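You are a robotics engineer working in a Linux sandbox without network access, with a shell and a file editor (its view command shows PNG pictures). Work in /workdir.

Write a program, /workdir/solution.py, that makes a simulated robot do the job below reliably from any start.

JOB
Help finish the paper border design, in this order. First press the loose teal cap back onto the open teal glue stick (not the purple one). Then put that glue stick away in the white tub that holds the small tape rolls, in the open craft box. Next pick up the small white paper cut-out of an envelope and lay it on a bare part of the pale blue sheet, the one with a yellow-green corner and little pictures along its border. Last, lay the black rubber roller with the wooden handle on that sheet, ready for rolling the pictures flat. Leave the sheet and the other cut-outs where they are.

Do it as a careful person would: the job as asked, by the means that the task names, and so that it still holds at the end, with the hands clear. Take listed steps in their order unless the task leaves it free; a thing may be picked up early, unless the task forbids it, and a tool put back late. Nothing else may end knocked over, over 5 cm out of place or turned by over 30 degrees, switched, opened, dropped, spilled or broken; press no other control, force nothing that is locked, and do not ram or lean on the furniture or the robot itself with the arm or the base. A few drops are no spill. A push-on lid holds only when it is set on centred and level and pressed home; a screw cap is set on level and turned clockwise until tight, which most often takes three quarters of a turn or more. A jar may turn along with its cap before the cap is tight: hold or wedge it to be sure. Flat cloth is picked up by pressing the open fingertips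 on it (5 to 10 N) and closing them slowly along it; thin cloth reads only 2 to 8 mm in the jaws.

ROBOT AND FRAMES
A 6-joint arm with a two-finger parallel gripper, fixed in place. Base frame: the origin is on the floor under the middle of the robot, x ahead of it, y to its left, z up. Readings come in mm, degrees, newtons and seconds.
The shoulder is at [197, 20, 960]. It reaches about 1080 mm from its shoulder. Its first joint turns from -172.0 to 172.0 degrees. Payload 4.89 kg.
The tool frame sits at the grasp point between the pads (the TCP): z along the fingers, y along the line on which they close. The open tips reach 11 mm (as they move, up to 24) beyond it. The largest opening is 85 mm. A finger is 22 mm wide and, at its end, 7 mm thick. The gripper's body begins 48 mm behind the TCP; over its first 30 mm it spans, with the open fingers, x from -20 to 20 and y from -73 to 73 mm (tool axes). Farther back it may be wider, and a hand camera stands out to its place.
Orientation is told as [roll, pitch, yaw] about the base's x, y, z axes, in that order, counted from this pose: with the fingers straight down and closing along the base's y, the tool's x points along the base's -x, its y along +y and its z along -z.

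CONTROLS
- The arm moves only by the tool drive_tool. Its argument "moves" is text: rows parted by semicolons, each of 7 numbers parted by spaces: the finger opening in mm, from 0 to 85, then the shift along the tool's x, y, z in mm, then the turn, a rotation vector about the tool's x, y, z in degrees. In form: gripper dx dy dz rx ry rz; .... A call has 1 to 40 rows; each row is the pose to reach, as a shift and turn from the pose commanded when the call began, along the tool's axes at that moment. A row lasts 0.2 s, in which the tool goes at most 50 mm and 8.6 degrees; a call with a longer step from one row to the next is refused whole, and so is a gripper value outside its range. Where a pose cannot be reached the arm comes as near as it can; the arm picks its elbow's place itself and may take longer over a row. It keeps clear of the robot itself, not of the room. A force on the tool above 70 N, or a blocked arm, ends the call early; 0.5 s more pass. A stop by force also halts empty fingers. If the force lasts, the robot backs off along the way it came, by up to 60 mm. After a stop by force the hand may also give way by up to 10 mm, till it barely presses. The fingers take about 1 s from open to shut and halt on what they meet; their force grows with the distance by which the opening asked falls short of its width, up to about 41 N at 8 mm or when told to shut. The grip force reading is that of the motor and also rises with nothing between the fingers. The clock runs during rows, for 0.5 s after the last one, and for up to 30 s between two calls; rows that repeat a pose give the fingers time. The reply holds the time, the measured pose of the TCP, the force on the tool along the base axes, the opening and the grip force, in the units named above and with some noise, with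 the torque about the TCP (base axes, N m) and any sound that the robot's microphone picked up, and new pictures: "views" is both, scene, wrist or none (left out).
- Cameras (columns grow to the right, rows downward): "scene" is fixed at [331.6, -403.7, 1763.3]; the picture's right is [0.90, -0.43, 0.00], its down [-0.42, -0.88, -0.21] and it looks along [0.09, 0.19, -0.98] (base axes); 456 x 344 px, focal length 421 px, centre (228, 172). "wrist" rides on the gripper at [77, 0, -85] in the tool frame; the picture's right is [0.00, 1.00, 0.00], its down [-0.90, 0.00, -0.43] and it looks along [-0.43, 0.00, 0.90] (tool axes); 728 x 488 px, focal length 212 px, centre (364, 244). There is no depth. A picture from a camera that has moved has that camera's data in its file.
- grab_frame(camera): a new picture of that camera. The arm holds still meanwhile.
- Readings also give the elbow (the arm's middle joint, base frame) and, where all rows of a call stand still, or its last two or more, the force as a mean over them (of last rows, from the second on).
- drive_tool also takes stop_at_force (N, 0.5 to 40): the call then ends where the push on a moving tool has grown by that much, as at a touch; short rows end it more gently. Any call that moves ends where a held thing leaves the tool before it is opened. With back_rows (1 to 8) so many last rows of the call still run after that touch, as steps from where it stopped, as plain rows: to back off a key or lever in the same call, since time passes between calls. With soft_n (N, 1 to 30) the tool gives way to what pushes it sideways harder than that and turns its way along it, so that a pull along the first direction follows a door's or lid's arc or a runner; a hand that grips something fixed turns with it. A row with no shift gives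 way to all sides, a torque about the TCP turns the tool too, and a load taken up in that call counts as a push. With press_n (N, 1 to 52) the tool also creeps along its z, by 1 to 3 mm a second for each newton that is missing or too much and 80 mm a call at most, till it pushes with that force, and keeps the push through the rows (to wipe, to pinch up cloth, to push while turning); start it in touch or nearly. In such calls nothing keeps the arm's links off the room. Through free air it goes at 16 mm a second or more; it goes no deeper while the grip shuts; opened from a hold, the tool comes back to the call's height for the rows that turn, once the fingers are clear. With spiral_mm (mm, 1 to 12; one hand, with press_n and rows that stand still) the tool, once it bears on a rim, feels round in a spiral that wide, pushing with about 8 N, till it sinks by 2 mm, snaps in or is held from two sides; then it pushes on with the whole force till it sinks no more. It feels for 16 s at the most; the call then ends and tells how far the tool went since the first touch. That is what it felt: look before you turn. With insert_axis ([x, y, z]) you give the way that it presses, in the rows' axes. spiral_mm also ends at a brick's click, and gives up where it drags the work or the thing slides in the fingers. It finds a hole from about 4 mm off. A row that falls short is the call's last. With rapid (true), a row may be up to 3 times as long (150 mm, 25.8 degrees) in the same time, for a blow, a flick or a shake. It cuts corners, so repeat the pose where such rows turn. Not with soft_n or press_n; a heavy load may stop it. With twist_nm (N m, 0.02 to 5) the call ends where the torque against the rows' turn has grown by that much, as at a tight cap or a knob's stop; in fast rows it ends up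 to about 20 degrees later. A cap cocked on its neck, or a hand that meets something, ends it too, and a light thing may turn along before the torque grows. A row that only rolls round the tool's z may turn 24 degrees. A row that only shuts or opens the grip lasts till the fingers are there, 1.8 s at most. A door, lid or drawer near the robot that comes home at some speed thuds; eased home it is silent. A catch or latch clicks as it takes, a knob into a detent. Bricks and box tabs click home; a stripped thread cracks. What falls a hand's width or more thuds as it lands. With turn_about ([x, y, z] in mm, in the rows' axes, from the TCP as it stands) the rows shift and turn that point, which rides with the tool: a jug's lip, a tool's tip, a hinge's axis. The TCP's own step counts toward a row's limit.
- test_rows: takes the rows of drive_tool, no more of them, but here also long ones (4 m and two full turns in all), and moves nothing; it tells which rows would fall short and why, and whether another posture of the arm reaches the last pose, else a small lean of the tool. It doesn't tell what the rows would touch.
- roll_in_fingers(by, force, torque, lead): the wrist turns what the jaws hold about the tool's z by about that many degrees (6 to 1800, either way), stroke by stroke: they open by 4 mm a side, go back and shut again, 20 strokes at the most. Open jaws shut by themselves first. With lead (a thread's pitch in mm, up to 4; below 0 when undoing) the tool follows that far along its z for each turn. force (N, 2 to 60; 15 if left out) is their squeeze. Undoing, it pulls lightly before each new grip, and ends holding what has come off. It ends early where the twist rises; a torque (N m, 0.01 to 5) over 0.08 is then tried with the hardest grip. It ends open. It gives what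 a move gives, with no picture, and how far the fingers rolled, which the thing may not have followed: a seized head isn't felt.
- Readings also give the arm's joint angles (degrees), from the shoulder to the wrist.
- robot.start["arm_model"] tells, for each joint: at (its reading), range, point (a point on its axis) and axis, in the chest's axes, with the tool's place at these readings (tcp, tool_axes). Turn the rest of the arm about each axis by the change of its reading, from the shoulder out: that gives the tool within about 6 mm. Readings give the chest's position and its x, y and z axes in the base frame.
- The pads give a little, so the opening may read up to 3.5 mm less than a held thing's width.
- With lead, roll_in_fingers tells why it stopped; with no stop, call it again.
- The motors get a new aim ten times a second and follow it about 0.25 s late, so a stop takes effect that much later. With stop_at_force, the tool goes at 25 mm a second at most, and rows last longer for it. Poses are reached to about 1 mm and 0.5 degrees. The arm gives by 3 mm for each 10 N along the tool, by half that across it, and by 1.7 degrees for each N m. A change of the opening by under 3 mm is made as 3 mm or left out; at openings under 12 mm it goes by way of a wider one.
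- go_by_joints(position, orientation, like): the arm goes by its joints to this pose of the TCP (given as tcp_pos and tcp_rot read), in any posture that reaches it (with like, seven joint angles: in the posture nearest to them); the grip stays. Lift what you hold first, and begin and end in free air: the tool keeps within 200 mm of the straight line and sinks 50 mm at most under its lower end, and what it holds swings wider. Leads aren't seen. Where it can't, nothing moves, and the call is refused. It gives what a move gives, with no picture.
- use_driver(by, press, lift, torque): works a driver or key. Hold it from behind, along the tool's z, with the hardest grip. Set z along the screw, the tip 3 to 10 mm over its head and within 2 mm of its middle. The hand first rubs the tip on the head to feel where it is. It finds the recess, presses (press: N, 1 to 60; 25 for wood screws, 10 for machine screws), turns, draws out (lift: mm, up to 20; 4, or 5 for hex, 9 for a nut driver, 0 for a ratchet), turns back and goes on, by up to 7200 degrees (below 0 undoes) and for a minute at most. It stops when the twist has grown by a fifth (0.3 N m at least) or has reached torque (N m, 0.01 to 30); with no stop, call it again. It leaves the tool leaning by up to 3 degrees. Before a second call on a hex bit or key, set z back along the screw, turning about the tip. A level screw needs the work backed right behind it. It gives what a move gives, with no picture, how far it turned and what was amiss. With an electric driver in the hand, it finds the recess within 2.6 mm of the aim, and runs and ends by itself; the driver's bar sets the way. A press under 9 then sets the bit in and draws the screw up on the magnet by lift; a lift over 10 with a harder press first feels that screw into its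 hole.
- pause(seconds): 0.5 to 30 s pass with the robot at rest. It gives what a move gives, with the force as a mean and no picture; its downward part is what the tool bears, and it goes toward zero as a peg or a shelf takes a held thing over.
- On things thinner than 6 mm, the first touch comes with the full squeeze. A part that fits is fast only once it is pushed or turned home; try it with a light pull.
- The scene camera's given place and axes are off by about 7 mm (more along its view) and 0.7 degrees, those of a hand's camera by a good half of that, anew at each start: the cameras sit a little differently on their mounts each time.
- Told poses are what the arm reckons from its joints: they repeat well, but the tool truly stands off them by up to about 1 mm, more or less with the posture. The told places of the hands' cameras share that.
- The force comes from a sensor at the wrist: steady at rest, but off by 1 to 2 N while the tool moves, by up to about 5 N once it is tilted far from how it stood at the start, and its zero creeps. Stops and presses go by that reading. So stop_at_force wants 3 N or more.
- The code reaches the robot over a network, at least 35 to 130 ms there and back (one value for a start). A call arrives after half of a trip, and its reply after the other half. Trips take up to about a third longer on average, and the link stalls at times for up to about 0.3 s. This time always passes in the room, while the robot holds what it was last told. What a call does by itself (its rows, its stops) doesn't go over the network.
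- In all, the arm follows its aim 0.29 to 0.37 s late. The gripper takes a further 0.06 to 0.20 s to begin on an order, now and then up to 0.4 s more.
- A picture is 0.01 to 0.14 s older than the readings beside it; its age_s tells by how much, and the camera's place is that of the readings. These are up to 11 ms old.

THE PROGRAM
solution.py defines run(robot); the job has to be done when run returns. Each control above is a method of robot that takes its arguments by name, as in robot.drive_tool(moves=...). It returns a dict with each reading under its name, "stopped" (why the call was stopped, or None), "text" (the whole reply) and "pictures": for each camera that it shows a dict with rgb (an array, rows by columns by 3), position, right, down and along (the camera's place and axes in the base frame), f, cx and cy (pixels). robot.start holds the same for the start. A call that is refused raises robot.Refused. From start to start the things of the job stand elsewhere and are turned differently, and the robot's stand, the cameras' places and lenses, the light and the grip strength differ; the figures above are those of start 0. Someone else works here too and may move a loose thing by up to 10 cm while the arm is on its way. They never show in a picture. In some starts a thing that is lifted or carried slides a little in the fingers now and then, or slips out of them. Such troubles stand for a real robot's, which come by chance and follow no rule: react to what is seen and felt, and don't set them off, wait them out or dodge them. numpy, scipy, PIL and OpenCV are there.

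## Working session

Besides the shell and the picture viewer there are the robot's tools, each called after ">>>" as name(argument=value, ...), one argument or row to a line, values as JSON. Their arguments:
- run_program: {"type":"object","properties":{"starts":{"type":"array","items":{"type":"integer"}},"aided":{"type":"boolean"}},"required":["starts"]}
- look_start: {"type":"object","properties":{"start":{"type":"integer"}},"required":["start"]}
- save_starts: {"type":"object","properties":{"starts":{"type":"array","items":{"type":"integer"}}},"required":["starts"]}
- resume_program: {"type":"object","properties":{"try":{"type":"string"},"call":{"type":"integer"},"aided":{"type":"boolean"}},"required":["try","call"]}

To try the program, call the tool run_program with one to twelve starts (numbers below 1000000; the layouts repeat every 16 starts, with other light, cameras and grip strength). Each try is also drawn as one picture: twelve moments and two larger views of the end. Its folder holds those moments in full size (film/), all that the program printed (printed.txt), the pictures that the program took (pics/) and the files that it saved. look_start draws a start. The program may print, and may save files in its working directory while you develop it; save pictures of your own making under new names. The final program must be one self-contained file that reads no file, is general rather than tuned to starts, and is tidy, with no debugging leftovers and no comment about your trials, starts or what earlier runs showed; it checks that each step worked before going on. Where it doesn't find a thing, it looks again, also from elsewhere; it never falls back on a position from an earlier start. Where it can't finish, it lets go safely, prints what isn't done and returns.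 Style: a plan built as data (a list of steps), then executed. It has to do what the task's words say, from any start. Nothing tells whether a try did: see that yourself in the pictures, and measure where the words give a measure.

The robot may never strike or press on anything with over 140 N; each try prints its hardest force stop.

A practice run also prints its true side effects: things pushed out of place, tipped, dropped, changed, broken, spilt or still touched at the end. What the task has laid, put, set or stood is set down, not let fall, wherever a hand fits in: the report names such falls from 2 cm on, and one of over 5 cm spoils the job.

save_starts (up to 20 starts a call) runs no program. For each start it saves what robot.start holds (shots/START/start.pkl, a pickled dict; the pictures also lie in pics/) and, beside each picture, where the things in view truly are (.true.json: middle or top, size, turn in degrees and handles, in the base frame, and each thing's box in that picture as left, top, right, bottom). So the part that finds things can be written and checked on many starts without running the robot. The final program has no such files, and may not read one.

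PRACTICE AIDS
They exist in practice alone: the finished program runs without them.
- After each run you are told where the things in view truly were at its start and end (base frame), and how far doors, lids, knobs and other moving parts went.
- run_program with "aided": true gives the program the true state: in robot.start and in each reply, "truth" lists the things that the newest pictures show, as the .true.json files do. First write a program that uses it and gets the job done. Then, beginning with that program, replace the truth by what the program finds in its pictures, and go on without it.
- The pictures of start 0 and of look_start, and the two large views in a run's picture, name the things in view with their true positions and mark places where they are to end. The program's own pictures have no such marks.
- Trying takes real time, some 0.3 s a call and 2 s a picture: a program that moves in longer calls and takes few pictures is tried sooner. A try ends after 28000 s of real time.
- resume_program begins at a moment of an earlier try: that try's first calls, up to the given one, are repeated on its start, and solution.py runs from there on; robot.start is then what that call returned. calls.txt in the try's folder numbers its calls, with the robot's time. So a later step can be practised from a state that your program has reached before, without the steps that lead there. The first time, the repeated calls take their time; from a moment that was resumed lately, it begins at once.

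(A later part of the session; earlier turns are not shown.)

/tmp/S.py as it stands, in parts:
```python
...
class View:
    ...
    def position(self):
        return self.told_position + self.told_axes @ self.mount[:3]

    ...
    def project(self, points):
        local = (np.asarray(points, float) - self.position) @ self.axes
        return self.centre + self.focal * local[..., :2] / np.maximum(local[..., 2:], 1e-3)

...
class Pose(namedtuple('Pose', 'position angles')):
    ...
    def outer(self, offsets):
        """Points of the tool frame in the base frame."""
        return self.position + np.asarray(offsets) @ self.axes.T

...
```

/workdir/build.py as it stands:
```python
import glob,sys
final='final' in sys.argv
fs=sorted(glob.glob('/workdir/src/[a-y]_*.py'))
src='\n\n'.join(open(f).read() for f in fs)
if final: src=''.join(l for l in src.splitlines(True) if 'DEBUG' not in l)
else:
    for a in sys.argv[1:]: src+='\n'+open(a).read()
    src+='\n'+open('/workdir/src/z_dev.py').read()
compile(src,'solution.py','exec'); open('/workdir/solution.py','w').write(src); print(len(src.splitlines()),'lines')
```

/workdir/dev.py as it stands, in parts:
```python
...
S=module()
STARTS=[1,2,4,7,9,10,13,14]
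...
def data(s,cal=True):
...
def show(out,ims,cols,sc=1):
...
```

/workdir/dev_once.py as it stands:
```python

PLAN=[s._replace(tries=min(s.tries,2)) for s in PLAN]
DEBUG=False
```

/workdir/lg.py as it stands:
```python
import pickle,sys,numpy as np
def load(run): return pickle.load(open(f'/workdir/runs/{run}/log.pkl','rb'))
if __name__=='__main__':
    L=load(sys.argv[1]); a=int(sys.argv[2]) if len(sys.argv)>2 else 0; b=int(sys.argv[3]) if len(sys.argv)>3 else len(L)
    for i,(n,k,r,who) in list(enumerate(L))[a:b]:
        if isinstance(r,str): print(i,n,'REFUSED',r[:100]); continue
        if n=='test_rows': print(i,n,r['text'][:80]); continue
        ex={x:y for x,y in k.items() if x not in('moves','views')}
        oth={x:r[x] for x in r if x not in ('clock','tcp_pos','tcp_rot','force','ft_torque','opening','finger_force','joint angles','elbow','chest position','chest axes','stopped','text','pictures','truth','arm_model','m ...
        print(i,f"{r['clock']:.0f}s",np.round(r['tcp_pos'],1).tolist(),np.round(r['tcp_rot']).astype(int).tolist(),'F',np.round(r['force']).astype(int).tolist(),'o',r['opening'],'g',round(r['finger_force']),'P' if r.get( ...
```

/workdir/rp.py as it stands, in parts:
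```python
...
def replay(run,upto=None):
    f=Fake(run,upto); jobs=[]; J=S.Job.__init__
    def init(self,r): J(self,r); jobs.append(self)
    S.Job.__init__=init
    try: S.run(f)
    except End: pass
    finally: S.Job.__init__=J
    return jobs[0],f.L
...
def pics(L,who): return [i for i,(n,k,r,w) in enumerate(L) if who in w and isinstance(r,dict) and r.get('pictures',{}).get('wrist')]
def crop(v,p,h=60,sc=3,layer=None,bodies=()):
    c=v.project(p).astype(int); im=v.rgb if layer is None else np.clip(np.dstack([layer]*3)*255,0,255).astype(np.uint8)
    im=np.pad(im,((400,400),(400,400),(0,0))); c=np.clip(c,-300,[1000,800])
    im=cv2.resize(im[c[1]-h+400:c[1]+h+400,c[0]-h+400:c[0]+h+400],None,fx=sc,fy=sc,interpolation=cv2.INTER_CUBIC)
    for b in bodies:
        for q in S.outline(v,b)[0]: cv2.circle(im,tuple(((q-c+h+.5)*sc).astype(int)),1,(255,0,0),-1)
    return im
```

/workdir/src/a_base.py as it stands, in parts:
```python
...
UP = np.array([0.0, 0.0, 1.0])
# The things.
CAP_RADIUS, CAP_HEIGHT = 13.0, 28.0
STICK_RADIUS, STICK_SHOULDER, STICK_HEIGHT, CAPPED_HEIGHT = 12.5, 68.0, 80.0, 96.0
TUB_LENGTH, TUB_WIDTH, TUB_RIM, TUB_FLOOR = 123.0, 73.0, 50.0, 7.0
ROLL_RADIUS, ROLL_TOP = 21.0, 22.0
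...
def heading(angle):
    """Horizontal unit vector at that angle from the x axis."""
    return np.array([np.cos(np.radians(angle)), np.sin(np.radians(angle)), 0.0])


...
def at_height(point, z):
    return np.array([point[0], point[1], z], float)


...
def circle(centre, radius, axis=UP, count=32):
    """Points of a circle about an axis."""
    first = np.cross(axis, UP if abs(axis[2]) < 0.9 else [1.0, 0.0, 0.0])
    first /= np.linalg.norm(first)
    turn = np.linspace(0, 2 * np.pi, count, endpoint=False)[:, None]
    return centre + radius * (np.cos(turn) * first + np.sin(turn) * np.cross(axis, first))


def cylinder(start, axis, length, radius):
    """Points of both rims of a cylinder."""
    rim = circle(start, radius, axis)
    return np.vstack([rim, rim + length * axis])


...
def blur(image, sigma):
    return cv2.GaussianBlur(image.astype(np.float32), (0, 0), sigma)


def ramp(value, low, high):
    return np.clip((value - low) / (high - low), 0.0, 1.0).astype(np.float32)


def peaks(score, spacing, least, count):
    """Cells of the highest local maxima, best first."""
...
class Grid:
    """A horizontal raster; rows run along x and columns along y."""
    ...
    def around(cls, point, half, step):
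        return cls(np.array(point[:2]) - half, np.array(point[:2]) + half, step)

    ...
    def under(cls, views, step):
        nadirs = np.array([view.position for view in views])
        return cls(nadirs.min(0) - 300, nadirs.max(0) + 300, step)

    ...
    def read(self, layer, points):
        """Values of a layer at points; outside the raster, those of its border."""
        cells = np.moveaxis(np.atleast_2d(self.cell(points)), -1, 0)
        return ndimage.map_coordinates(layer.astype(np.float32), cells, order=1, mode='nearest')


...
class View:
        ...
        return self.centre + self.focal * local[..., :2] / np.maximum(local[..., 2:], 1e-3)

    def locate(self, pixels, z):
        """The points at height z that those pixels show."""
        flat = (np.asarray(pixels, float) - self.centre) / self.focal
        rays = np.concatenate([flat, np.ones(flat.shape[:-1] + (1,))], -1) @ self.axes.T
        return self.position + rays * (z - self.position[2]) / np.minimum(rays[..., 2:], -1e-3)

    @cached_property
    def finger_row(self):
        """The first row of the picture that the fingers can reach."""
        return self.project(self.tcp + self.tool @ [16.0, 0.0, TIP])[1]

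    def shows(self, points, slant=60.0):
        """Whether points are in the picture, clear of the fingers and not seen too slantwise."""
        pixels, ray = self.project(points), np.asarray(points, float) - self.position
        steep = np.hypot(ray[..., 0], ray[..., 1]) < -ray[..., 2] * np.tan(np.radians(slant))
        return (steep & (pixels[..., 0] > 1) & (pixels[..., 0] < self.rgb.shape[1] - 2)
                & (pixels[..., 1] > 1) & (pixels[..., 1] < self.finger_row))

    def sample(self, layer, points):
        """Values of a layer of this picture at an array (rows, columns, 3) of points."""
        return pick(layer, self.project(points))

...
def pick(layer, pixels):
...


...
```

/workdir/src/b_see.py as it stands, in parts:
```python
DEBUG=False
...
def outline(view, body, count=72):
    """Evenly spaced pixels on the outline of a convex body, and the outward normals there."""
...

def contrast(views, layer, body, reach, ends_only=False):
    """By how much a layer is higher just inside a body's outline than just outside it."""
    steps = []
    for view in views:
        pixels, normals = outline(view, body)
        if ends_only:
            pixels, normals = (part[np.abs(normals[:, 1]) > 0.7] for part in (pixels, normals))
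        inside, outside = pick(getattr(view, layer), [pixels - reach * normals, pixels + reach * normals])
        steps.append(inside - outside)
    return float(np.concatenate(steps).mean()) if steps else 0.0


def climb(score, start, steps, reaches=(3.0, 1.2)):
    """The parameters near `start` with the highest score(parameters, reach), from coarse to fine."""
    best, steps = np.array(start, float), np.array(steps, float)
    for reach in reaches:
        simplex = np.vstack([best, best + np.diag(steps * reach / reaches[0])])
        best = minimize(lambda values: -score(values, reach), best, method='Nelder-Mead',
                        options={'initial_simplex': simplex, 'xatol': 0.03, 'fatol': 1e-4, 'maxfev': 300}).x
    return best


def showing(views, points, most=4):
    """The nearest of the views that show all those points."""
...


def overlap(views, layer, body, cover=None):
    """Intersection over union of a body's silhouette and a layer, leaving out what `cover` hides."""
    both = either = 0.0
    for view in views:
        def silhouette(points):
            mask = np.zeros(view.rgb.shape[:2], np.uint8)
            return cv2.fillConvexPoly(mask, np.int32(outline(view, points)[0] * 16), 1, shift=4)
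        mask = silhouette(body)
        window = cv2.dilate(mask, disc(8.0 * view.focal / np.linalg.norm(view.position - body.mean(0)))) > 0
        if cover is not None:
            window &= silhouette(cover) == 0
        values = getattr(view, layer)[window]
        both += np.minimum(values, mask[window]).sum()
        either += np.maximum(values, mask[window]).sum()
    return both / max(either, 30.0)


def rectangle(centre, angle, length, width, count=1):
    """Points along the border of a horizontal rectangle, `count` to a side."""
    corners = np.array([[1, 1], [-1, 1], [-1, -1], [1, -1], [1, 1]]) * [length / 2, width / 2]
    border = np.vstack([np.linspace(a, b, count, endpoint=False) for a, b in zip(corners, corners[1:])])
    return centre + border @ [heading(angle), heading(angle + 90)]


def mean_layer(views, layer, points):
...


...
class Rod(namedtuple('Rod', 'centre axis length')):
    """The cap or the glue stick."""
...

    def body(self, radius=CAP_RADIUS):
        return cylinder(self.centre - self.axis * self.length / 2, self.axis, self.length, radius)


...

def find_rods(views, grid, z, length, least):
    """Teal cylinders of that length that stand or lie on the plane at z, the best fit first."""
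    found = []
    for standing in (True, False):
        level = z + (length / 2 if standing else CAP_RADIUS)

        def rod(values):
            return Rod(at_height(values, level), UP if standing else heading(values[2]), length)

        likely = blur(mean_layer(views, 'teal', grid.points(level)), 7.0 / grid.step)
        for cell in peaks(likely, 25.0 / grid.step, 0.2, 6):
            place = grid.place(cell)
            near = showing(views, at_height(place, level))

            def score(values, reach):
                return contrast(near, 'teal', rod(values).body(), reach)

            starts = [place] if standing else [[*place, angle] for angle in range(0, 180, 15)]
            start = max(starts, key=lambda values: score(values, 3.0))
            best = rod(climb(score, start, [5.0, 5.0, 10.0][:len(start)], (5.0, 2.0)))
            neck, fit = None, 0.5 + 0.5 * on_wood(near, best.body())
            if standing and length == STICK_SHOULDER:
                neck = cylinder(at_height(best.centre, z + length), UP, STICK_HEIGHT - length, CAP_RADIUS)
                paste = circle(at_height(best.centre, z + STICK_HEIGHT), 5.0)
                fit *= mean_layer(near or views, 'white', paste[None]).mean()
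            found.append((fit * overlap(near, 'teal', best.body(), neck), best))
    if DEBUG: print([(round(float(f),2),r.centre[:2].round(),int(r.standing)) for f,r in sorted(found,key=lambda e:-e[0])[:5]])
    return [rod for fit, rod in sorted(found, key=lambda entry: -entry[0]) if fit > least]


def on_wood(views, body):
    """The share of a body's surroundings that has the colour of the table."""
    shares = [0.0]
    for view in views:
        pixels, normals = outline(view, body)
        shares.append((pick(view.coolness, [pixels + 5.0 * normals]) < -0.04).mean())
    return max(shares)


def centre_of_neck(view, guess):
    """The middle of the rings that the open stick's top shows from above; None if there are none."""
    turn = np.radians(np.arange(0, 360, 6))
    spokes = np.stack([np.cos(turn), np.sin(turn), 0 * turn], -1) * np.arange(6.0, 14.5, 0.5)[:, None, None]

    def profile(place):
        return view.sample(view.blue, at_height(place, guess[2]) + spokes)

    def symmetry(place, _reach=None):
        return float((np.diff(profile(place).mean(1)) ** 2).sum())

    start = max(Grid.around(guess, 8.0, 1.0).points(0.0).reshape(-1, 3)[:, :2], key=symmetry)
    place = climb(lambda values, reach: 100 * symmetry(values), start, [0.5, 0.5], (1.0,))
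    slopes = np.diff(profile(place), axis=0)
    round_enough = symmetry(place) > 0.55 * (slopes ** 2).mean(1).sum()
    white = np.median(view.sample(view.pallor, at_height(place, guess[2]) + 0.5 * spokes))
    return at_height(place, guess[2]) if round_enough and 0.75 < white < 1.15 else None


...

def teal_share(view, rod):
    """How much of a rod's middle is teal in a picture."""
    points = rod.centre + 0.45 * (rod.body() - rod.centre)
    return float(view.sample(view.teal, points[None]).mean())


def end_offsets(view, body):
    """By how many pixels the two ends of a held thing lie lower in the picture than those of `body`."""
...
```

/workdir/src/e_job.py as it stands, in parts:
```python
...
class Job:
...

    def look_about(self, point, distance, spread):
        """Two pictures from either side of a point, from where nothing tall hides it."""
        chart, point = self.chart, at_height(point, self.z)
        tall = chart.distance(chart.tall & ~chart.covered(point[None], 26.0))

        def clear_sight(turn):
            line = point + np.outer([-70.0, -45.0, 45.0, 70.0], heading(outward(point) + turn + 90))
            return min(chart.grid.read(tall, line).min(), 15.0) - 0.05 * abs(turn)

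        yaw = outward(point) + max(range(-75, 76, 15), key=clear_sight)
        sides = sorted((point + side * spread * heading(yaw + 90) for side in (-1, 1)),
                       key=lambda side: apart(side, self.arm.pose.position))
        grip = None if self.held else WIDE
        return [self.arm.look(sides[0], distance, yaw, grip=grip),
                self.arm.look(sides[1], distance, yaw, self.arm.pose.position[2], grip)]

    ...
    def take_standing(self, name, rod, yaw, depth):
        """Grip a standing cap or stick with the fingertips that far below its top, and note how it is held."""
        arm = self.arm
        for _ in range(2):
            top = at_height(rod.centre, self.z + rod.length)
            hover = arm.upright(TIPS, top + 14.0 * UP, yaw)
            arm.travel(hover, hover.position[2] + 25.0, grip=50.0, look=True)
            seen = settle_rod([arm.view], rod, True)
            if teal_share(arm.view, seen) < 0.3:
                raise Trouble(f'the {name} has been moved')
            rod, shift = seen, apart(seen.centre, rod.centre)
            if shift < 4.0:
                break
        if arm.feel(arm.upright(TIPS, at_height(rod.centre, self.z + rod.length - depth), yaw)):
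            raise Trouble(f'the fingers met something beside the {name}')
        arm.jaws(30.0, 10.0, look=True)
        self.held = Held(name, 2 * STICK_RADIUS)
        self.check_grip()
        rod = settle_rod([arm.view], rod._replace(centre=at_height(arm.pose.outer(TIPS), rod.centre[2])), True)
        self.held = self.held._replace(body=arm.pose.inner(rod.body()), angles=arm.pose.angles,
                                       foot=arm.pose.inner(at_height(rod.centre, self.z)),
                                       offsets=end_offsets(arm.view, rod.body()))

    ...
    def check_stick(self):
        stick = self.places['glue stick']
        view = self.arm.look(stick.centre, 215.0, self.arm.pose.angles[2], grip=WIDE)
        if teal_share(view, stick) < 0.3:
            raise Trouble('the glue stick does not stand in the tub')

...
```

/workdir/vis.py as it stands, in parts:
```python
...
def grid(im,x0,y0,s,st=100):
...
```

View /workdir/v/a.png

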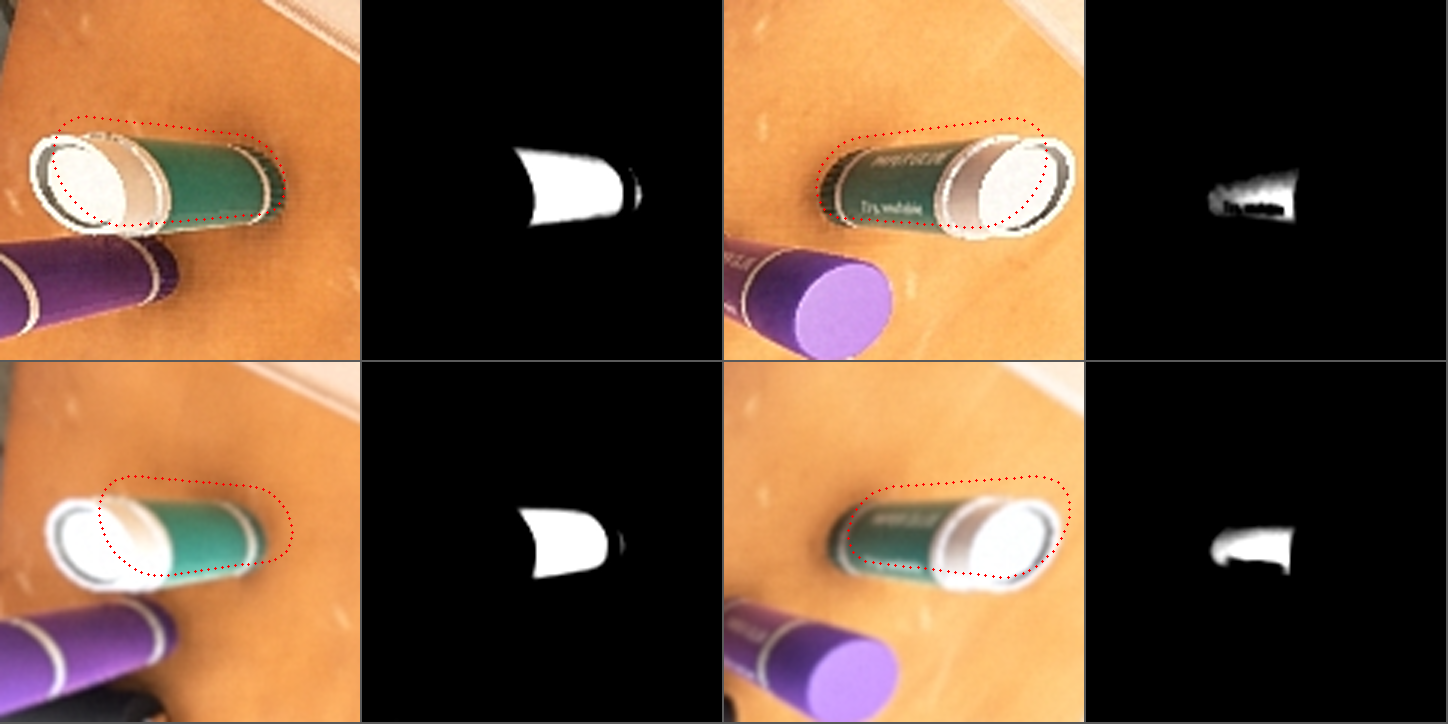

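```bash
cd /workdir && python3 - <<'E'
p='src/b_see.py'; s=open(p).read()
a=s.index('def contrast('); b=s.index('def climb(')
s=s[:a]+'''def steps_across(views, layer, body, reach, ends_only=False):
    """By how much a layer is higher just inside a body's outline than just outside it, point by point."""
    steps = [np.zeros(0 if views else 1)]
    for view in views:
        pixels, normals = outline(view, body)
        if ends_only:
            pixels, normals = (part[np.abs(normals[:, 1]) > 0.7] for part in (pixels, normals))
        inside, outside = pick(getattr(view, layer), [pixels - reach * normals, pixels + reach * normals])
        steps.append(inside - outside)
    return np.concatenate(steps)


def contrast(views, layer, body, reach, ends_only=False):
    return float(steps_across(views, layer, body, reach, ends_only).mean())


'''+s[b:]
a=s.index('def overlap('); b=s.index('def rectangle(')
s=s[:a]+'''def share_within(view, layer, body):
    """The mean of a layer over a body's silhouette."""
    pixels = outline(view, body)[0]
    middle = pixels.mean(0)
    return float(pick(getattr(view, layer), middle + np.multiply.outer([0.3, 0.6, 0.8], pixels - middle)).mean())


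'''+s[b:]
a=s.index('def find_rods('); b=s.index('def centre_of_neck(')
s=s[:a]+'''def find_rods(views, grid, z, length, least):
    """Caps, open sticks or capped sticks, by their length, on the plane at z; the best fit first."""
    found = []
    for standing in (True, False):
        level = z + (length / 2 if standing else CAP_RADIUS)

        def rod(values):
            return Rod(at_height(values, level), UP if standing else heading(values[2]), length)

        likely = blur(mean_layer(views, 'teal', grid.points(level)), 7.0 / grid.step)
        for cell in peaks(likely, 30.0 / grid.step, 0.12, 5):
            place = grid.place(cell)
            near = showing(views, at_height(place, level), 3)

            def score(values, reach):
                return np.tanh(steps_across(near, 'tint', rod(values).body(), reach) / 0.15).mean()

            if standing:
                starts = Grid.around(place, 12.0, 6.0).points(0.0).reshape(-1, 3)[:, :2]
            else:
                starts = [[*(place + shift * length * heading(angle)[:2]), angle]
                          for angle in range(0, 180, 15) for shift in (-0.15, 0.0, 0.15)]
            start = max(starts, key=lambda values: score(values, 4.0))
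            best = rod(climb(score, start, [4.0, 4.0, 8.0][:len(start)], (4.0, 1.5)))
            if near:
                found.append((likeness(near, best), best))
    if DEBUG: print([(round(float(f),2),r.centre[:2].round().tolist(),int(r.standing)) for f,r in sorted(found,key=lambda e:-e[0])[:4]])
    return [rod for fit, rod in sorted(found, key=lambda entry: -entry[0]) if fit > least]


def likeness(views, rod):
    """From 0 to 1: the rod's outline is there, it is teal, and its top is white only if it is the open stick."""
    body = rod.body()
    teal = [share_within(view, 'teal', body) for view in views]
    fit = ramp(steps_across(views, 'tint', body, 1.5), 0.02, 0.07).mean()
    fit *= ramp(np.mean(teal), *((0.3, 0.7) if rod.length == CAP_HEIGHT else (0.03, 0.15)))
    if rod.standing:
        top = circle(rod.centre + rod.length / 2 * UP, 5.0)
        fit *= mean_layer(views, 'white' if rod.length == STICK_HEIGHT else 'teal', top[None]).mean()
    return float(fit)


'''+s[b:]
s=s.replace('''def teal_share(view, rod):
    """How much of a rod's middle is teal in a picture."""
    points = rod.centre + 0.45 * (rod.body() - rod.centre)
    return float(view.sample(view.teal, points[None]).mean())


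''','')
s=s.replace("def body(self, radius=CAP_RADIUS):\n        return cylinder(self.centre - self.axis * self.length / 2, self.axis, self.length, radius)",
"def body(self):\n        return cylinder(self.centre - self.axis * self.length / 2, self.axis, self.length, ROD_RADIUS)")
s=s.replace('CAP_RADIUS','ROD_RADIUS')
open(p,'w').write(s)
p='src/a_base.py'; s=open(p).read()
s=s.replace("""CAP_RADIUS, CAP_HEIGHT = 13.0, 28.0
STICK_RADIUS, STICK_SHOULDER, STICK_HEIGHT, CAPPED_HEIGHT = 12.5, 68.0, 80.0, 96.0
""","""ROD_RADIUS = 12.7         # of the glue stick and of its cap
CAP_HEIGHT, STICK_HEIGHT, CAPPED_HEIGHT = 28.0, 80.0, 96.0
""")
s=s.replace("""    @cached_property
    def teal(self):""","""    @cached_property
    def tint(self):
        \"\"\"Sets the whole glue stick, white neck included, off against wood and against purple.\"\"\"
        return np.minimum(self.coolness, 0.08)

    @cached_property
    def teal(self):""")
open(p,'w').write(s)
p='src/e_job.py'; s=open(p).read()
s=s.replace('STICK_SHOULDER','STICK_HEIGHT').replace('STICK_RADIUS','ROD_RADIUS')
s=s.replace("teal_share(arm.view, seen)","share_within(arm.view, 'teal', seen.body())").replace("teal_share(view, stick)","share_within(view, 'teal', stick.body())")
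open(p,'w').write(s)
E
cat > t1.py <<'E'
from rp import *
for run,p,c in (('014_start0',[485,-355],[850,-300]),('014_start1',[435,-405],[800,-350]),('013_start0',[485,-355],[850,-300]),('013_start1',[435,-405],[800,-350])):
  S.DEBUG=False
  I=pics(lg.load(run),'look_about')[:4]
  job,L=replay(run,I[0]-1)
  S.DEBUG=True
  print(run,p,c)
  t=time.time()
  for ln in (80.,28.,96.): S.find_rods(job.views,job.chart.grid,job.z,ln,0)
  print('close',time.time()-t)
  for k,q in ((0,p),(2,c)):
    V=[view(job,L,i) for i in I[k:k+2]]
    for ln in (80.,28.): R=S.find_rods(V,S.Grid.around(q,150,2.),job.z,ln,.0)
for s in STARTS:
    V,T,o,m=data(s); vs=V['survey']; print(s,o+[485,-355,0],o+[850,-300,0])
    for ln in (80.,28.): S.find_rods(vs,S.Grid.under(vs,2.),749.5,ln,0)
E
python3 t1.py
```

```text
Done: look over the table.
014_start0 [485, -355] [850, -300]
[(0.78, [488.0, -355.0], 1), (0.37, [866.0, -277.0], 0), (0.36, [463.0, -339.0], 0), (0.24, [475.0, -359.0], 0)]
[(1.0, [853.0, -300.0], 1), (0.84, [853.0, -301.0], 0), (0.43, [542.0, -50.0], 0), (0.31, [486.0, -353.0], 0)]
[(0.33, [458.0, -332.0], 0), (0.25, [859.0, -289.0], 0), (0.21, [540.0, -37.0], 0), (0.2, [502.0, -362.0], 0)]
close 3.1194632053375244
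[(0.75, [488.0, -354.0], 1), (0.43, [472.0, -367.0], 0), (0.19, [600.0, -391.0], 0), (0.0, [552.0, -408.0], 1)]
[(0.23, [487.0, -355.0], 1), (0.2, [487.0, -355.0], 0), (0.0, [595.0, -401.0], 1), (0.0, [587.0, -399.0], 0)]
[(0.25, [853.0, -300.0], 0), (0.0, [852.0, -300.0], 1), (0.0, [852.0, -300.0], 1), (0.0, [837.0, -330.0], 1)]
[(1.0, [853.0, -300.0], 1), (0.86, [853.0, -300.0], 0)]
Done: look over the table.
014_start1 [435, -405] [800, -350]
[(0.93, [436.0, -403.0], 1), (0.41, [804.0, -376.0], 0), (0.31, [698.0, -8.0], 0), (0.28, [434.0, -406.0], 0)]
[(1.0, [801.0, -349.0], 1), (0.94, [801.0, -349.0], 0), (0.36, [490.0, -100.0], 0), (0.34, [435.0, -403.0], 1)]
[(0.36, [805.0, -384.0], 0), (0.23, [438.0, -399.0], 0), (0.19, [545.0, -447.0], 0), (0.15, [701.0, -12.0], 0)]
close 3.228025197982788
[(0.91, [436.0, -404.0], 1), (0.43, [423.0, -413.0], 0), (0.15, [551.0, -440.0], 0), (0.0, [544.0, -449.0], 1)]
[(0.42, [435.0, -404.0], 1), (0.34, [434.0, -405.0], 0), (0.0, [543.0, -449.0], 1), (0.0, [536.0, -448.0], 0)]
[(0.26, [809.0, -337.0], 0), (0.0, [801.0, -348.0], 1), (0.0, [801.0, -348.0], 1)]
[(1.0, [801.0, -348.0], 1), (0.88, [801.0, -348.0], 0)]
Done: look over the table.
013_start0 [485, -355] [850, -300]
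[(0.79, [488.0, -355.0], 1), (0.37, [867.0, -277.0], 0), (0.36, [463.0, -339.0], 0), (0.24, [540.0, -33.0], 0)]
[(1.0, [852.0, -300.0], 1), (0.83, [853.0, -301.0], 0), (0.45, [542.0, -50.0], 0), (0.33, [542.0, -50.0], 1)]
[(0.33, [458.0, -332.0], 0), (0.33, [458.0, -332.0], 0), (0.25, [861.0, -285.0], 0), (0.2, [541.0, -37.0], 0)]
close 3.2189600467681885
[(0.21, [595.0, -395.0], 0), (0.0, [594.0, -400.0], 1)]
[(0.16, [592.0, -403.0], 0), (0.0, [576.0, -400.0], 1)]
[(0.28, [872.0, -320.0], 0), (0.02, [852.0, -300.0], 1)]
[(1.0, [852.0, -300.0], 1), (0.63, [853.0, -300.0], 0)]
Done: look over the table.
013_start1 [435, -405] [800, -350]
[(0.92, [436.0, -403.0], 1), (0.41, [805.0, -376.0], 0), (0.31, [698.0, -9.0], 0), (0.29, [435.0, -403.0], 0)]
[(1.0, [801.0, -348.0], 1), (0.94, [802.0, -349.0], 0), (0.4, [435.0, -403.0], 1), (0.38, [434.0, -401.0], 0)]
[(0.35, [805.0, -384.0], 0), (0.21, [434.0, -409.0], 0), (0.14, [693.0, -16.0], 0), (0.11, [484.0, -85.0], 0)]
close 3.1653263568878174
[(0.22, [544.0, -444.0], 0), (0.0, [543.0, -448.0], 1)]
[(0.0, [541.0, -452.0], 0), (0.0, [530.0, -442.0], 1)]
[(0.17, [795.0, -350.0], 0), (0.03, [800.0, -348.0], 1)]
[(1.0, [801.0, -348.0], 1), (0.69, [801.0, -348.0], 0)]
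1 [ 435. -405.    0.] [ 800. -350.    0.]
[(0.81, [436.0, -403.0], 1), (0.42, [814.0, -373.0], 0), (0.38, [430.0, -393.0], 0), (0.23, [674.0, 18.0], 0)]
[(1.0, [801.0, -349.0], 1), (0.96, [802.0, -349.0], 0), (0.54, [490.0, -99.0], 0), (0.23, [491.0, -98.0], 1)]
2 [ 535. -455.    0.] [ 900. -400.    0.]
[(0.41, [915.0, -429.0], 0), (0.29, [581.0, -156.0], 0), (0.23, [591.0, -152.0], 1), (0.18, [648.0, -487.0], 0)]
[(1.0, [902.0, -404.0], 1), (0.92, [903.0, -405.0], 0), (0.52, [592.0, -152.0], 0), (0.25, [591.0, -152.0], 1)]
4 [ 535. -405.    0.] [ 900. -350.    0.]
[(0.87, [538.0, -405.0], 1), (0.28, [790.0, -16.0], 0), (0.26, [811.0, 157.0], 0), (0.25, [914.0, -325.0], 0)]
[(0.49, [905.0, -351.0], 0), (0.38, [592.0, -101.0], 0), (0.27, [904.0, -351.0], 1), (0.23, [592.0, -101.0], 1)]
7 [ 485. -405.    0.] [ 850. -350.    0.]
[(0.85, [486.0, -406.0], 1), (0.37, [862.0, -326.0], 0), (0.34, [484.0, -401.0], 0), (0.3, [514.0, -112.0], 0)]
[(0.97, [852.0, -352.0], 0), (0.97, [851.0, -352.0], 1), (0.28, [541.0, -101.0], 0), (0.14, [540.0, -100.0], 1)]
9 [ 435. -405.    0.] [ 800. -350.    0.]
[(0.84, [433.0, -406.0], 1), (0.42, [812.0, -329.0], 0), (0.36, [652.0, 80.0], 0), (0.28, [674.0, -7.0], 0)]
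[(0.9, [799.0, -353.0], 1), (0.79, [800.0, -352.0], 0), (0.59, [487.0, -102.0], 0), (0.2, [431.0, -405.0], 0)]
10 [ 485. -455.    0.] [ 850. -400.    0.]
[(0.65, [487.0, -455.0], 1), (0.37, [863.0, -376.0], 0), (0.27, [515.0, -160.0], 0), (0.26, [599.0, -491.0], 0)]
[(0.98, [853.0, -402.0], 1), (0.93, [854.0, -402.0], 0), (0.44, [541.0, -151.0], 0), (0.27, [541.0, -150.0], 1)]
13 [ 535. -355.    0.] [ 900. -300.    0.]
[(0.83, [533.0, -356.0], 1), (0.3, [785.0, 34.0], 0), (0.25, [534.0, -368.0], 0), (0.21, [588.0, -50.0], 1)]
[(0.44, [589.0, -51.0], 0), (0.27, [902.0, -302.0], 0), (0.18, [588.0, -50.0], 1), (0.15, [900.0, -303.0], 1)]
14 [ 435. -405.    0.] [ 800. -350.    0.]
[(0.86, [436.0, -407.0], 1), (0.38, [429.0, -397.0], 0), (0.36, [812.0, -326.0], 0), (0.33, [680.0, 198.0], 0)]
[(0.99, [801.0, -353.0], 1), (0.95, [802.0, -353.0], 0), (0.58, [490.0, -103.0], 0), (0.16, [490.0, -101.0], 1)]
```

```bash
cd /workdir && cat > t1.py <<'E'
from rp import *
ims=[]
for s,p in ((2,[485,-355,790]),(4,[850,-300,764]),(13,[850,-300,764])):
    V,T,o,m=data(s); q=o+p
    vs=S.showing(V['survey'],q,3); print(s,len(vs),[v.position.round() for v in vs])
    for v in (vs+vs+vs)[:3]:
        ims+=[crop(v,q,30,4),crop(v,q,30,4,layer=v.teal)]
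        c=v.project(q+[0,0,14]).astype(int); print(v.rgb[c[1],c[0]])
show('v/a.png',ims,6)
E
python3 t1.py
```

```text
2 3 [array([ 541., -455., 1146.]), array([ 570., -577., 1147.]), array([ 444., -682., 1146.])]
[253 250 245]
[254 254 254]
[224 184 165]
4 2 [array([ 722., -370., 1143.]), array([ 785.,   -2., 1142.])]
[ 51 209 192]
[202 244 247]
[ 51 209 192]
13 2 [array([ 731., -328., 1145.]), array([ 778.,   53., 1146.])]
[ 74 231 217]
[243 254 254]
[ 74 231 217]
```

View /workdir/v/a.png

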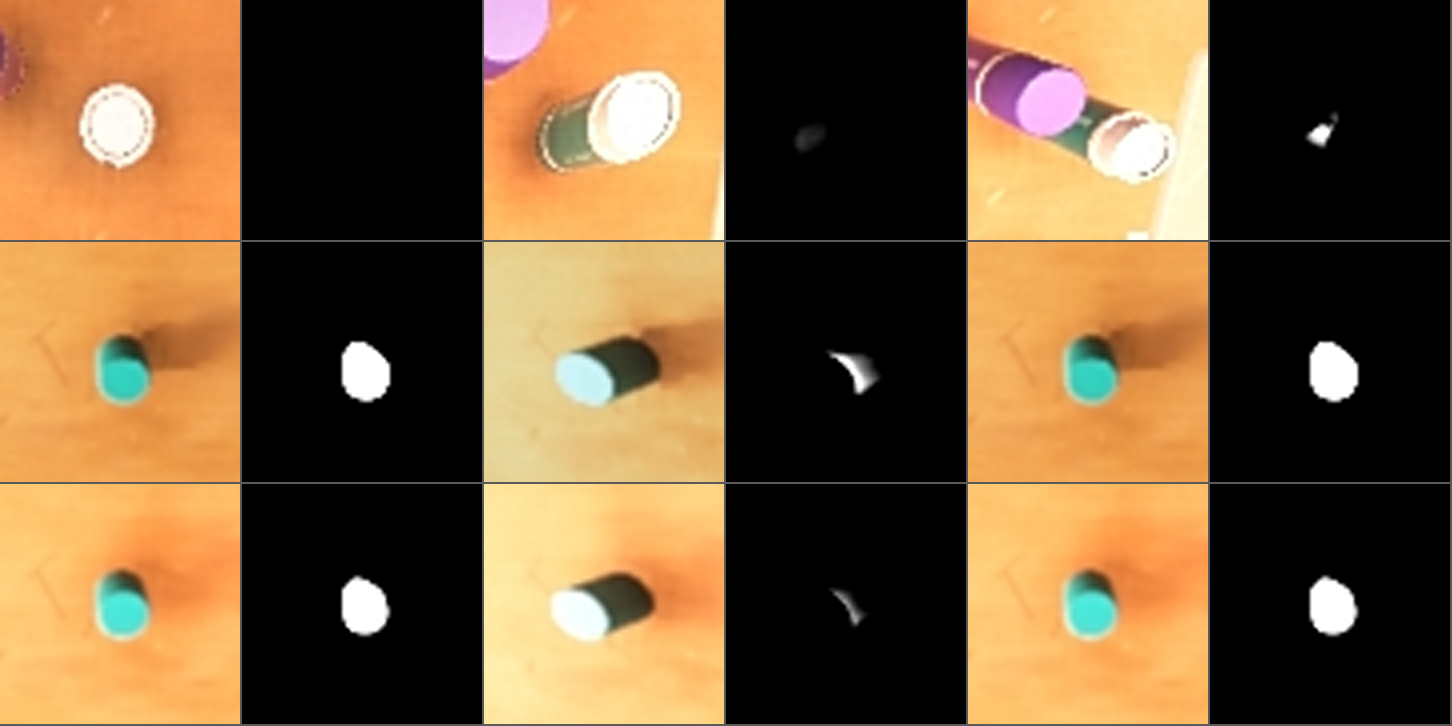

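```bash
cd /workdir && python3 - <<'E'
p='src/b_see.py'; s=open(p).read()
s=s.replace("peaks(likely, 30.0 / grid.step, 0.12, 5)","peaks(likely, 30.0 / grid.step, 0.06, 6)")
s=s.replace("near = showing(views, at_height(place, level), 3)\n\n            def score(values, reach):\n                return np.tanh","near = showing(views, at_height(place, level))\n\n            def score(values, reach):\n                return np.tanh")
s=s.replace("fit *= ramp(np.mean(teal), *","fit *= ramp(max(teal), *")
s=s.replace("""        fit *= mean_layer(views, 'white' if rod.length == STICK_HEIGHT else 'teal', top[None]).mean()
""","""        if rod.length == STICK_HEIGHT:
            fit *= np.median([view.sample(view.white, top[None]).mean() for view in views]) ** 2
        else:
            fit *= max(view.sample(view.teal, top[None]).mean() for view in views)
""")
s=s.replace("""                found.append((likeness(near, best), best))""","""                found.append((likeness(near, best) * (1.0 if standing else 0.9), best))""")
open(p,'w').write(s)
E
cat > t1.py <<'E'
from rp import *
S.DEBUG=True
for s in STARTS:
    V,T,o,m=data(s); vs=V['survey']; print(s,o+[485,-355,0],o+[850,-300,0])
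    for ln in (80.,28.): S.find_rods(vs,S.Grid.under(vs,2.),749.5,ln,0)
E
python3 t1.py; python3 build.py dev_once.py
```

```text
1 [ 435. -405.    0.] [ 800. -350.    0.]
[(0.85, [435.0, -403.0], 1), (0.38, [814.0, -373.0], 0), (0.3, [436.0, -419.0], 0), (0.24, [674.0, 18.0], 0)]
[(1.0, [801.0, -349.0], 1), (0.86, [802.0, -349.0], 0), (0.76, [436.0, -403.0], 1), (0.57, [435.0, -402.0], 0)]
2 [ 535. -455.    0.] [ 900. -400.    0.]
[(0.83, [536.0, -457.0], 1), (0.37, [915.0, -429.0], 0), (0.28, [583.0, -152.0], 0), (0.25, [592.0, -152.0], 1)]
[(1.0, [902.0, -404.0], 1), (0.83, [903.0, -405.0], 0), (0.63, [592.0, -153.0], 0), (0.4, [591.0, -153.0], 1)]
4 [ 535. -405.    0.] [ 900. -350.    0.]
[(0.88, [538.0, -405.0], 1), (0.88, [538.0, -405.0], 1), (0.35, [914.0, -325.0], 0), (0.28, [541.0, -399.0], 0)]
[(0.92, [904.0, -351.0], 1), (0.79, [905.0, -351.0], 0), (0.64, [538.0, -406.0], 1), (0.44, [592.0, -101.0], 0)]
7 [ 485. -405.    0.] [ 850. -350.    0.]
[(0.89, [486.0, -406.0], 1), (0.36, [485.0, -435.0], 0), (0.33, [862.0, -326.0], 0), (0.31, [486.0, -422.0], 0)]
[(1.0, [851.0, -352.0], 1), (0.87, [852.0, -352.0], 0), (0.76, [486.0, -407.0], 1), (0.76, [486.0, -407.0], 1)]
9 [ 435. -405.    0.] [ 800. -350.    0.]
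[(0.77, [433.0, -406.0], 1), (0.44, [676.0, 237.0], 0), (0.37, [812.0, -329.0], 0), (0.32, [652.0, 80.0], 0)]
[(0.9, [799.0, -353.0], 1), (0.75, [800.0, -352.0], 0), (0.68, [432.0, -406.0], 1), (0.58, [431.0, -405.0], 0)]
10 [ 485. -455.    0.] [ 850. -400.    0.]
[(0.85, [487.0, -455.0], 1), (0.33, [863.0, -376.0], 0), (0.31, [486.0, -482.0], 0), (0.26, [729.0, -37.0], 0)]
[(1.0, [853.0, -402.0], 1), (0.84, [854.0, -402.0], 0), (0.46, [541.0, -151.0], 0), (0.46, [487.0, -455.0], 1)]
13 [ 535. -355.    0.] [ 900. -300.    0.]
[(0.84, [533.0, -356.0], 1), (0.35, [533.0, -385.0], 0), (0.3, [532.0, -369.0], 0), (0.27, [913.0, -277.0], 0)]
[(0.84, [900.0, -303.0], 1), (0.69, [902.0, -302.0], 0), (0.57, [533.0, -356.0], 1), (0.57, [533.0, -357.0], 1)]
14 [ 435. -405.    0.] [ 800. -350.    0.]
[(0.89, [435.0, -407.0], 1), (0.33, [812.0, -326.0], 0), (0.32, [436.0, -418.0], 0), (0.3, [680.0, 198.0], 0)]
[(1.0, [801.0, -353.0], 1), (0.86, [802.0, -353.0], 0), (0.79, [435.0, -408.0], 1), (0.79, [435.0, -408.0], 1)]
1709 lines
```

>>> run_program(
  starts=[0,2],
)

```text
start 0: the program ran to its end; ended at 136 s after 46 calls; force stops 0; side effects: none; picture: runs/015_start0/film.png
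truly, at the start (base frame, mm): glue stick middle [485.0, -355.0, 796.0], turned -90.0 degrees; tape tub middle [483.0, -97.0, 777.0], turned -86.0 degrees; envelope cut-out middle [715.0, -304.0, 750.0], its own corners [[702.0, -277.0, 750.0], [695.0, -328.0, 751.0], [728.0, -333.0, 751.0], [735.0, -281.0, 750.0]], 100% lying open; border sheet middle [563.0, 106.0, 750.0], its own corners [[446.0, 238.0, 750.0], [464.0, -41.0, 750.0], [680.0, -26.0, 750.0], [662.0, 252.0, 750.0]], 100% lying open; rubber roller middle [485.0, -561.0, 762.0], turned -152.0 degrees; glue stick cap middle [462.0, -405.0, 832.0], turned -90.0 degrees; glue stick middle [462.0, -405.0, 796.0], turned -90.0 degrees; roller drum middle [426.0, -592.0, 766.0], turned to 2.9 degrees (shut 0.0, open 360.0); glue stick paste middle [485.0, -355.0, 797.0], slid to -0.0 (shut 0.0, open 48.0); glue stick wheel middle [485.0, -355.0, 756.0], turned to -0.0 degrees (shut 0.0, open 2880.0)
truly, at the end (base frame, mm): glue stick middle [485.0, -355.0, 796.0], turned -90.0 degrees; tape tub middle [483.0, -97.0, 777.0], turned -86.0 degrees; envelope cut-out middle [715.0, -304.0, 750.0], its own corners [[702.0, -277.0, 750.0], [695.0, -328.0, 751.0], [728.0, -333.0, 751.0], [735.0, -281.0, 750.0]], 100% lying open; border sheet middle [563.0, 106.0, 750.0], its own corners [[446.0, 238.0, 750.0], [464.0, -41.0, 750.0], [680.0, -26.0, 750.0], [662.0, 252.0, 750.0]], 100% lying open; rubber roller middle [485.0, -561.0, 762.0], turned -152.0 degrees; shoe cut-out middle [635.0, -371.0, 750.0], its own corners [[620.0, -358.0, 750.0], [637.0, -395.0, 751.0], [647.0, -361.0, 750.0], [639.0, -349.0, 750.0]], 100% lying open; glue stick cap middle [562.0, -350.0, 764.0], turned -109.0 degrees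; glue stick paste middle [485.0, -355.0, 797.0], slid to 0.0 (shut 0.0, open 48.0); box lid middle [548.0, -228.0, 769.0], turned to 188.0 degrees (shut 0.0, open 188.0); glue stick cap middle [462.0, -405.0, 832.0], turned -90.0 degrees; cap cut-out middle [591.0, -406.0, 750.0], its own corners [[582.0, -389.0, 750.0], [584.0, -429.0, 751.0], [604.0, -402.0, 750.0], [598.0, -391.0, 750.0]], 100% lying open; clock cut-out middle [649.0, -427.0, 750.0], its own corners [[638.0, -410.0, 750.0], [631.0, -431.0, 751.0], [659.0, -442.0, 751.0], [665.0, -417.0, 750.0]], 100% lying open; lamp cut-out middle [724.0, -224.0, 750.0], its own corners [[714.0, -197.0, 750.0], [711.0, -229.0, 750.0], [742.0, -236.0, 750.0], [729.0, -200.0, 750.0]], 100% lying open; camera cut-out middle [716.0, -415.0, 750.0], its own corners [[708.0, -393.0, 750.0], [699.0, -430.0, 751.0], [721.0, -436.0, 751.0], [730.0, -399.0, 750.0]], 100% lying open; glue stick middle [462.0, -405.0, 796.0], turned -90.0 degrees; glue stick wheel middle [485.0, -355.0, 756.0], turned to 0.3 degrees (shut 0.0, open 2880.0)
truly, parts that move: roller drum turns from 0 (shut) to 360 (open) degrees: 2.9 at the start, 2.9 to 2.9 on the way, 2.9 at the end; glue stick paste slides from 0 (shut) to 48 (open) mm: -0 at the start, -0 to -0 on the way, 0 at the end; glue stick wheel turns from 0 (shut) to 2880 (open) degrees: -0 at the start, -0 to 0.3 on the way, 0.3 at the end; box lid turns from 0 (shut) to 188 (open) degrees: 188 at the start, 188 to 188 on the way, 188 at the end; box latch turns from 0 (shut) to 128 (open) degrees: 128 at the start, 128 to 128 on the way, 128 at the end; glue stick wheel turns from 0 (shut) to 2880 (open) degrees: -0 at the start, -0 to -0 on the way, -0 at the end; glue stick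 wheel turns from 0 (shut) to 2880 (open) degrees: -0 at the start, -0 to 0.3 on the way, 0.3 at the end
Done: look over the table.
Trouble: a move ended early: out of reach.
Trouble: a move ended early: out of reach.
Trouble: a move ended early: stopped in row 7: the held thing left the tool; the commanded pose is now the measured one.
Not done: press the cap onto the teal glue stick; put the glue stick in the tape tub; lay the envelope on the sheet; lay the roller on the sheet.

start 2: the program ran to its end; ended at 121 s after 41 calls; force stops 0; side effects: none; picture: runs/015_start2/film.png
truly, at the start (base frame, mm): glue stick middle [535.0, -455.0, 796.0], turned -90.0 degrees; tape tub middle [533.0, -197.0, 777.0], turned -86.0 degrees; envelope cut-out middle [765.0, -404.0, 750.0], its own corners [[752.0, -377.0, 750.0], [745.0, -428.0, 751.0], [778.0, -433.0, 751.0], [785.0, -381.0, 750.0]], 100% lying open; border sheet middle [613.0, 6.0, 750.0], its own corners [[496.0, 138.0, 750.0], [514.0, -141.0, 750.0], [730.0, -126.0, 750.0], [712.0, 152.0, 750.0]], 100% lying open; rubber roller middle [660.0, -792.0, 762.0], turned 130.0 degrees; paper tape roll middle [525.0, -207.0, 765.0], turned -90.0 degrees; paper tape roll middle [541.0, -159.0, 765.0], turned -90.0 degrees; button tub middle [601.0, -193.0, 777.0], turned -86.0 degrees; compartment box middle [588.0, -193.0, 770.0], turned -86.0 degrees; eraser middle [612.0, -215.0, 763.0], turned -82.0 degrees; box latch middle [583.0, -114.0, 779.0], turned to 128.0 degrees (shut 0.0, open 128.0); button middle [581.0, -143.0, 765.0], turned 160.0 degrees; button middle [589.0, -157.0, 762.0], turned -150.0 degrees; box lid middle [598.0, -328.0, 769.0], turned to 188.0 degrees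 (shut 0.0, open 188.0); button middle [596.0, -142.0, 762.0], turned -100.0 degrees; binder clip jaw middle [638.0, -173.0, 760.0], turned to -0.0 degrees (shut 0.0, open 35.0)
truly, at the end (base frame, mm): glue stick middle [535.0, -456.0, 796.0], turned -90.0 degrees; tape tub middle [533.0, -197.0, 777.0], turned -86.0 degrees; envelope cut-out middle [765.0, -404.0, 750.0], its own corners [[752.0, -377.0, 750.0], [745.0, -428.0, 751.0], [778.0, -433.0, 751.0], [785.0, -381.0, 750.0]], 100% lying open; border sheet middle [613.0, 6.0, 750.0], its own corners [[496.0, 138.0, 750.0], [514.0, -141.0, 750.0], [730.0, -126.0, 750.0], [712.0, 152.0, 750.0]], 100% lying open; rubber roller middle [660.0, -792.0, 762.0], turned 130.0 degrees; glue stick cap middle [512.0, -505.0, 832.0], turned -90.0 degrees; glue stick middle [512.0, -505.0, 796.0], turned -90.0 degrees; glue stick cap middle [535.0, -456.0, 832.0], turned -90.0 degrees; glue stick wheel middle [512.0, -505.0, 756.0], turned to -0.0 degrees (shut 0.0, open 2880.0); glue stick wheel middle [535.0, -456.0, 756.0], turned to 0.1 degrees (shut 0.0, open 2880.0); roller drum middle [617.0, -741.0, 766.0], turned to 2.9 degrees (shut 0.0, open 360.0); cap cut-out middle [641.0, -506.0, 750.0], its own corners [[632.0, -489.0, 750.0], [634.0, -529.0, 751.0], [654.0, -502.0, 750.0], [648.0, -492.0, 750.0]], 100% lying open; plant cut-out middle [711.0, -650.0, 750.0], its own corners [[690.0, -651.0, 750.0], [694.0, -662.0, 750.0], [727.0, -658.0, 751.0], [719.0, -633.0, 750.0]], 100% lying open; clock cut-out middle [699.0, -527.0, 750.0], its own corners [[688.0, -510.0, 750.0], [681.0, -531.0, 751.0], [709.0, -542.0, 751.0], [715.0, -518.0, 750.0]], 100% lying open; shoe cut-out middle [685.0, -471.0, 750.0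], its own corners [[670.0, -458.0, 750.0], [687.0, -495.0, 751.0], [697.0, -461.0, 750.0], [689.0, -449.0, 750.0]], 100% lying open; camera cut-out middle [766.0, -515.0, 750.0], its own corners [[758.0, -494.0, 750.0], [748.0, -531.0, 751.0], [771.0, -536.0, 751.0], [780.0, -499.0, 750.0]], 100% lying open
truly, parts that move: box latch turns from 0 (shut) to 128 (open) degrees: 128 at the start, 128 to 128 on the way, 128 at the end; box lid turns from 0 (shut) to 188 (open) degrees: 188 at the start, 188 to 188 on the way, 188 at the end; binder clip jaw turns from 0 (shut) to 35 (open) degrees: -0 at the start, -0 to -0 on the way, -0 at the end; glue stick paste slides from 0 (shut) to 48 (open) mm: -0 at the start, -0 to -0 on the way, 0 at the end; roller drum turns from 0 (shut) to 360 (open) degrees: 2.9 at the start, 2.9 to 2.9 on the way, 2.9 at the end; glue stick wheel turns from 0 (shut) to 2880 (open) degrees: -0 at the start, -0 to -0 on the way, -0 at the end; glue stick wheel turns from 0 (shut) to 2880 (open) degrees: -0 at the start, -0 to -0 on the way, -0 at the end; binder clip jaw turns from 0 (shut) to 35 (open) degrees: -0 at the start, -0 to -0 on the way, -0 at the end
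Done: look over the table.
Trouble: a move ended early: out of reach.
Trouble: the glue stick has fallen over.
Not done: press the cap onto the teal glue stick; put the glue stick in the tape tub; lay the envelope on the sheet; lay the roller on the sheet.
```

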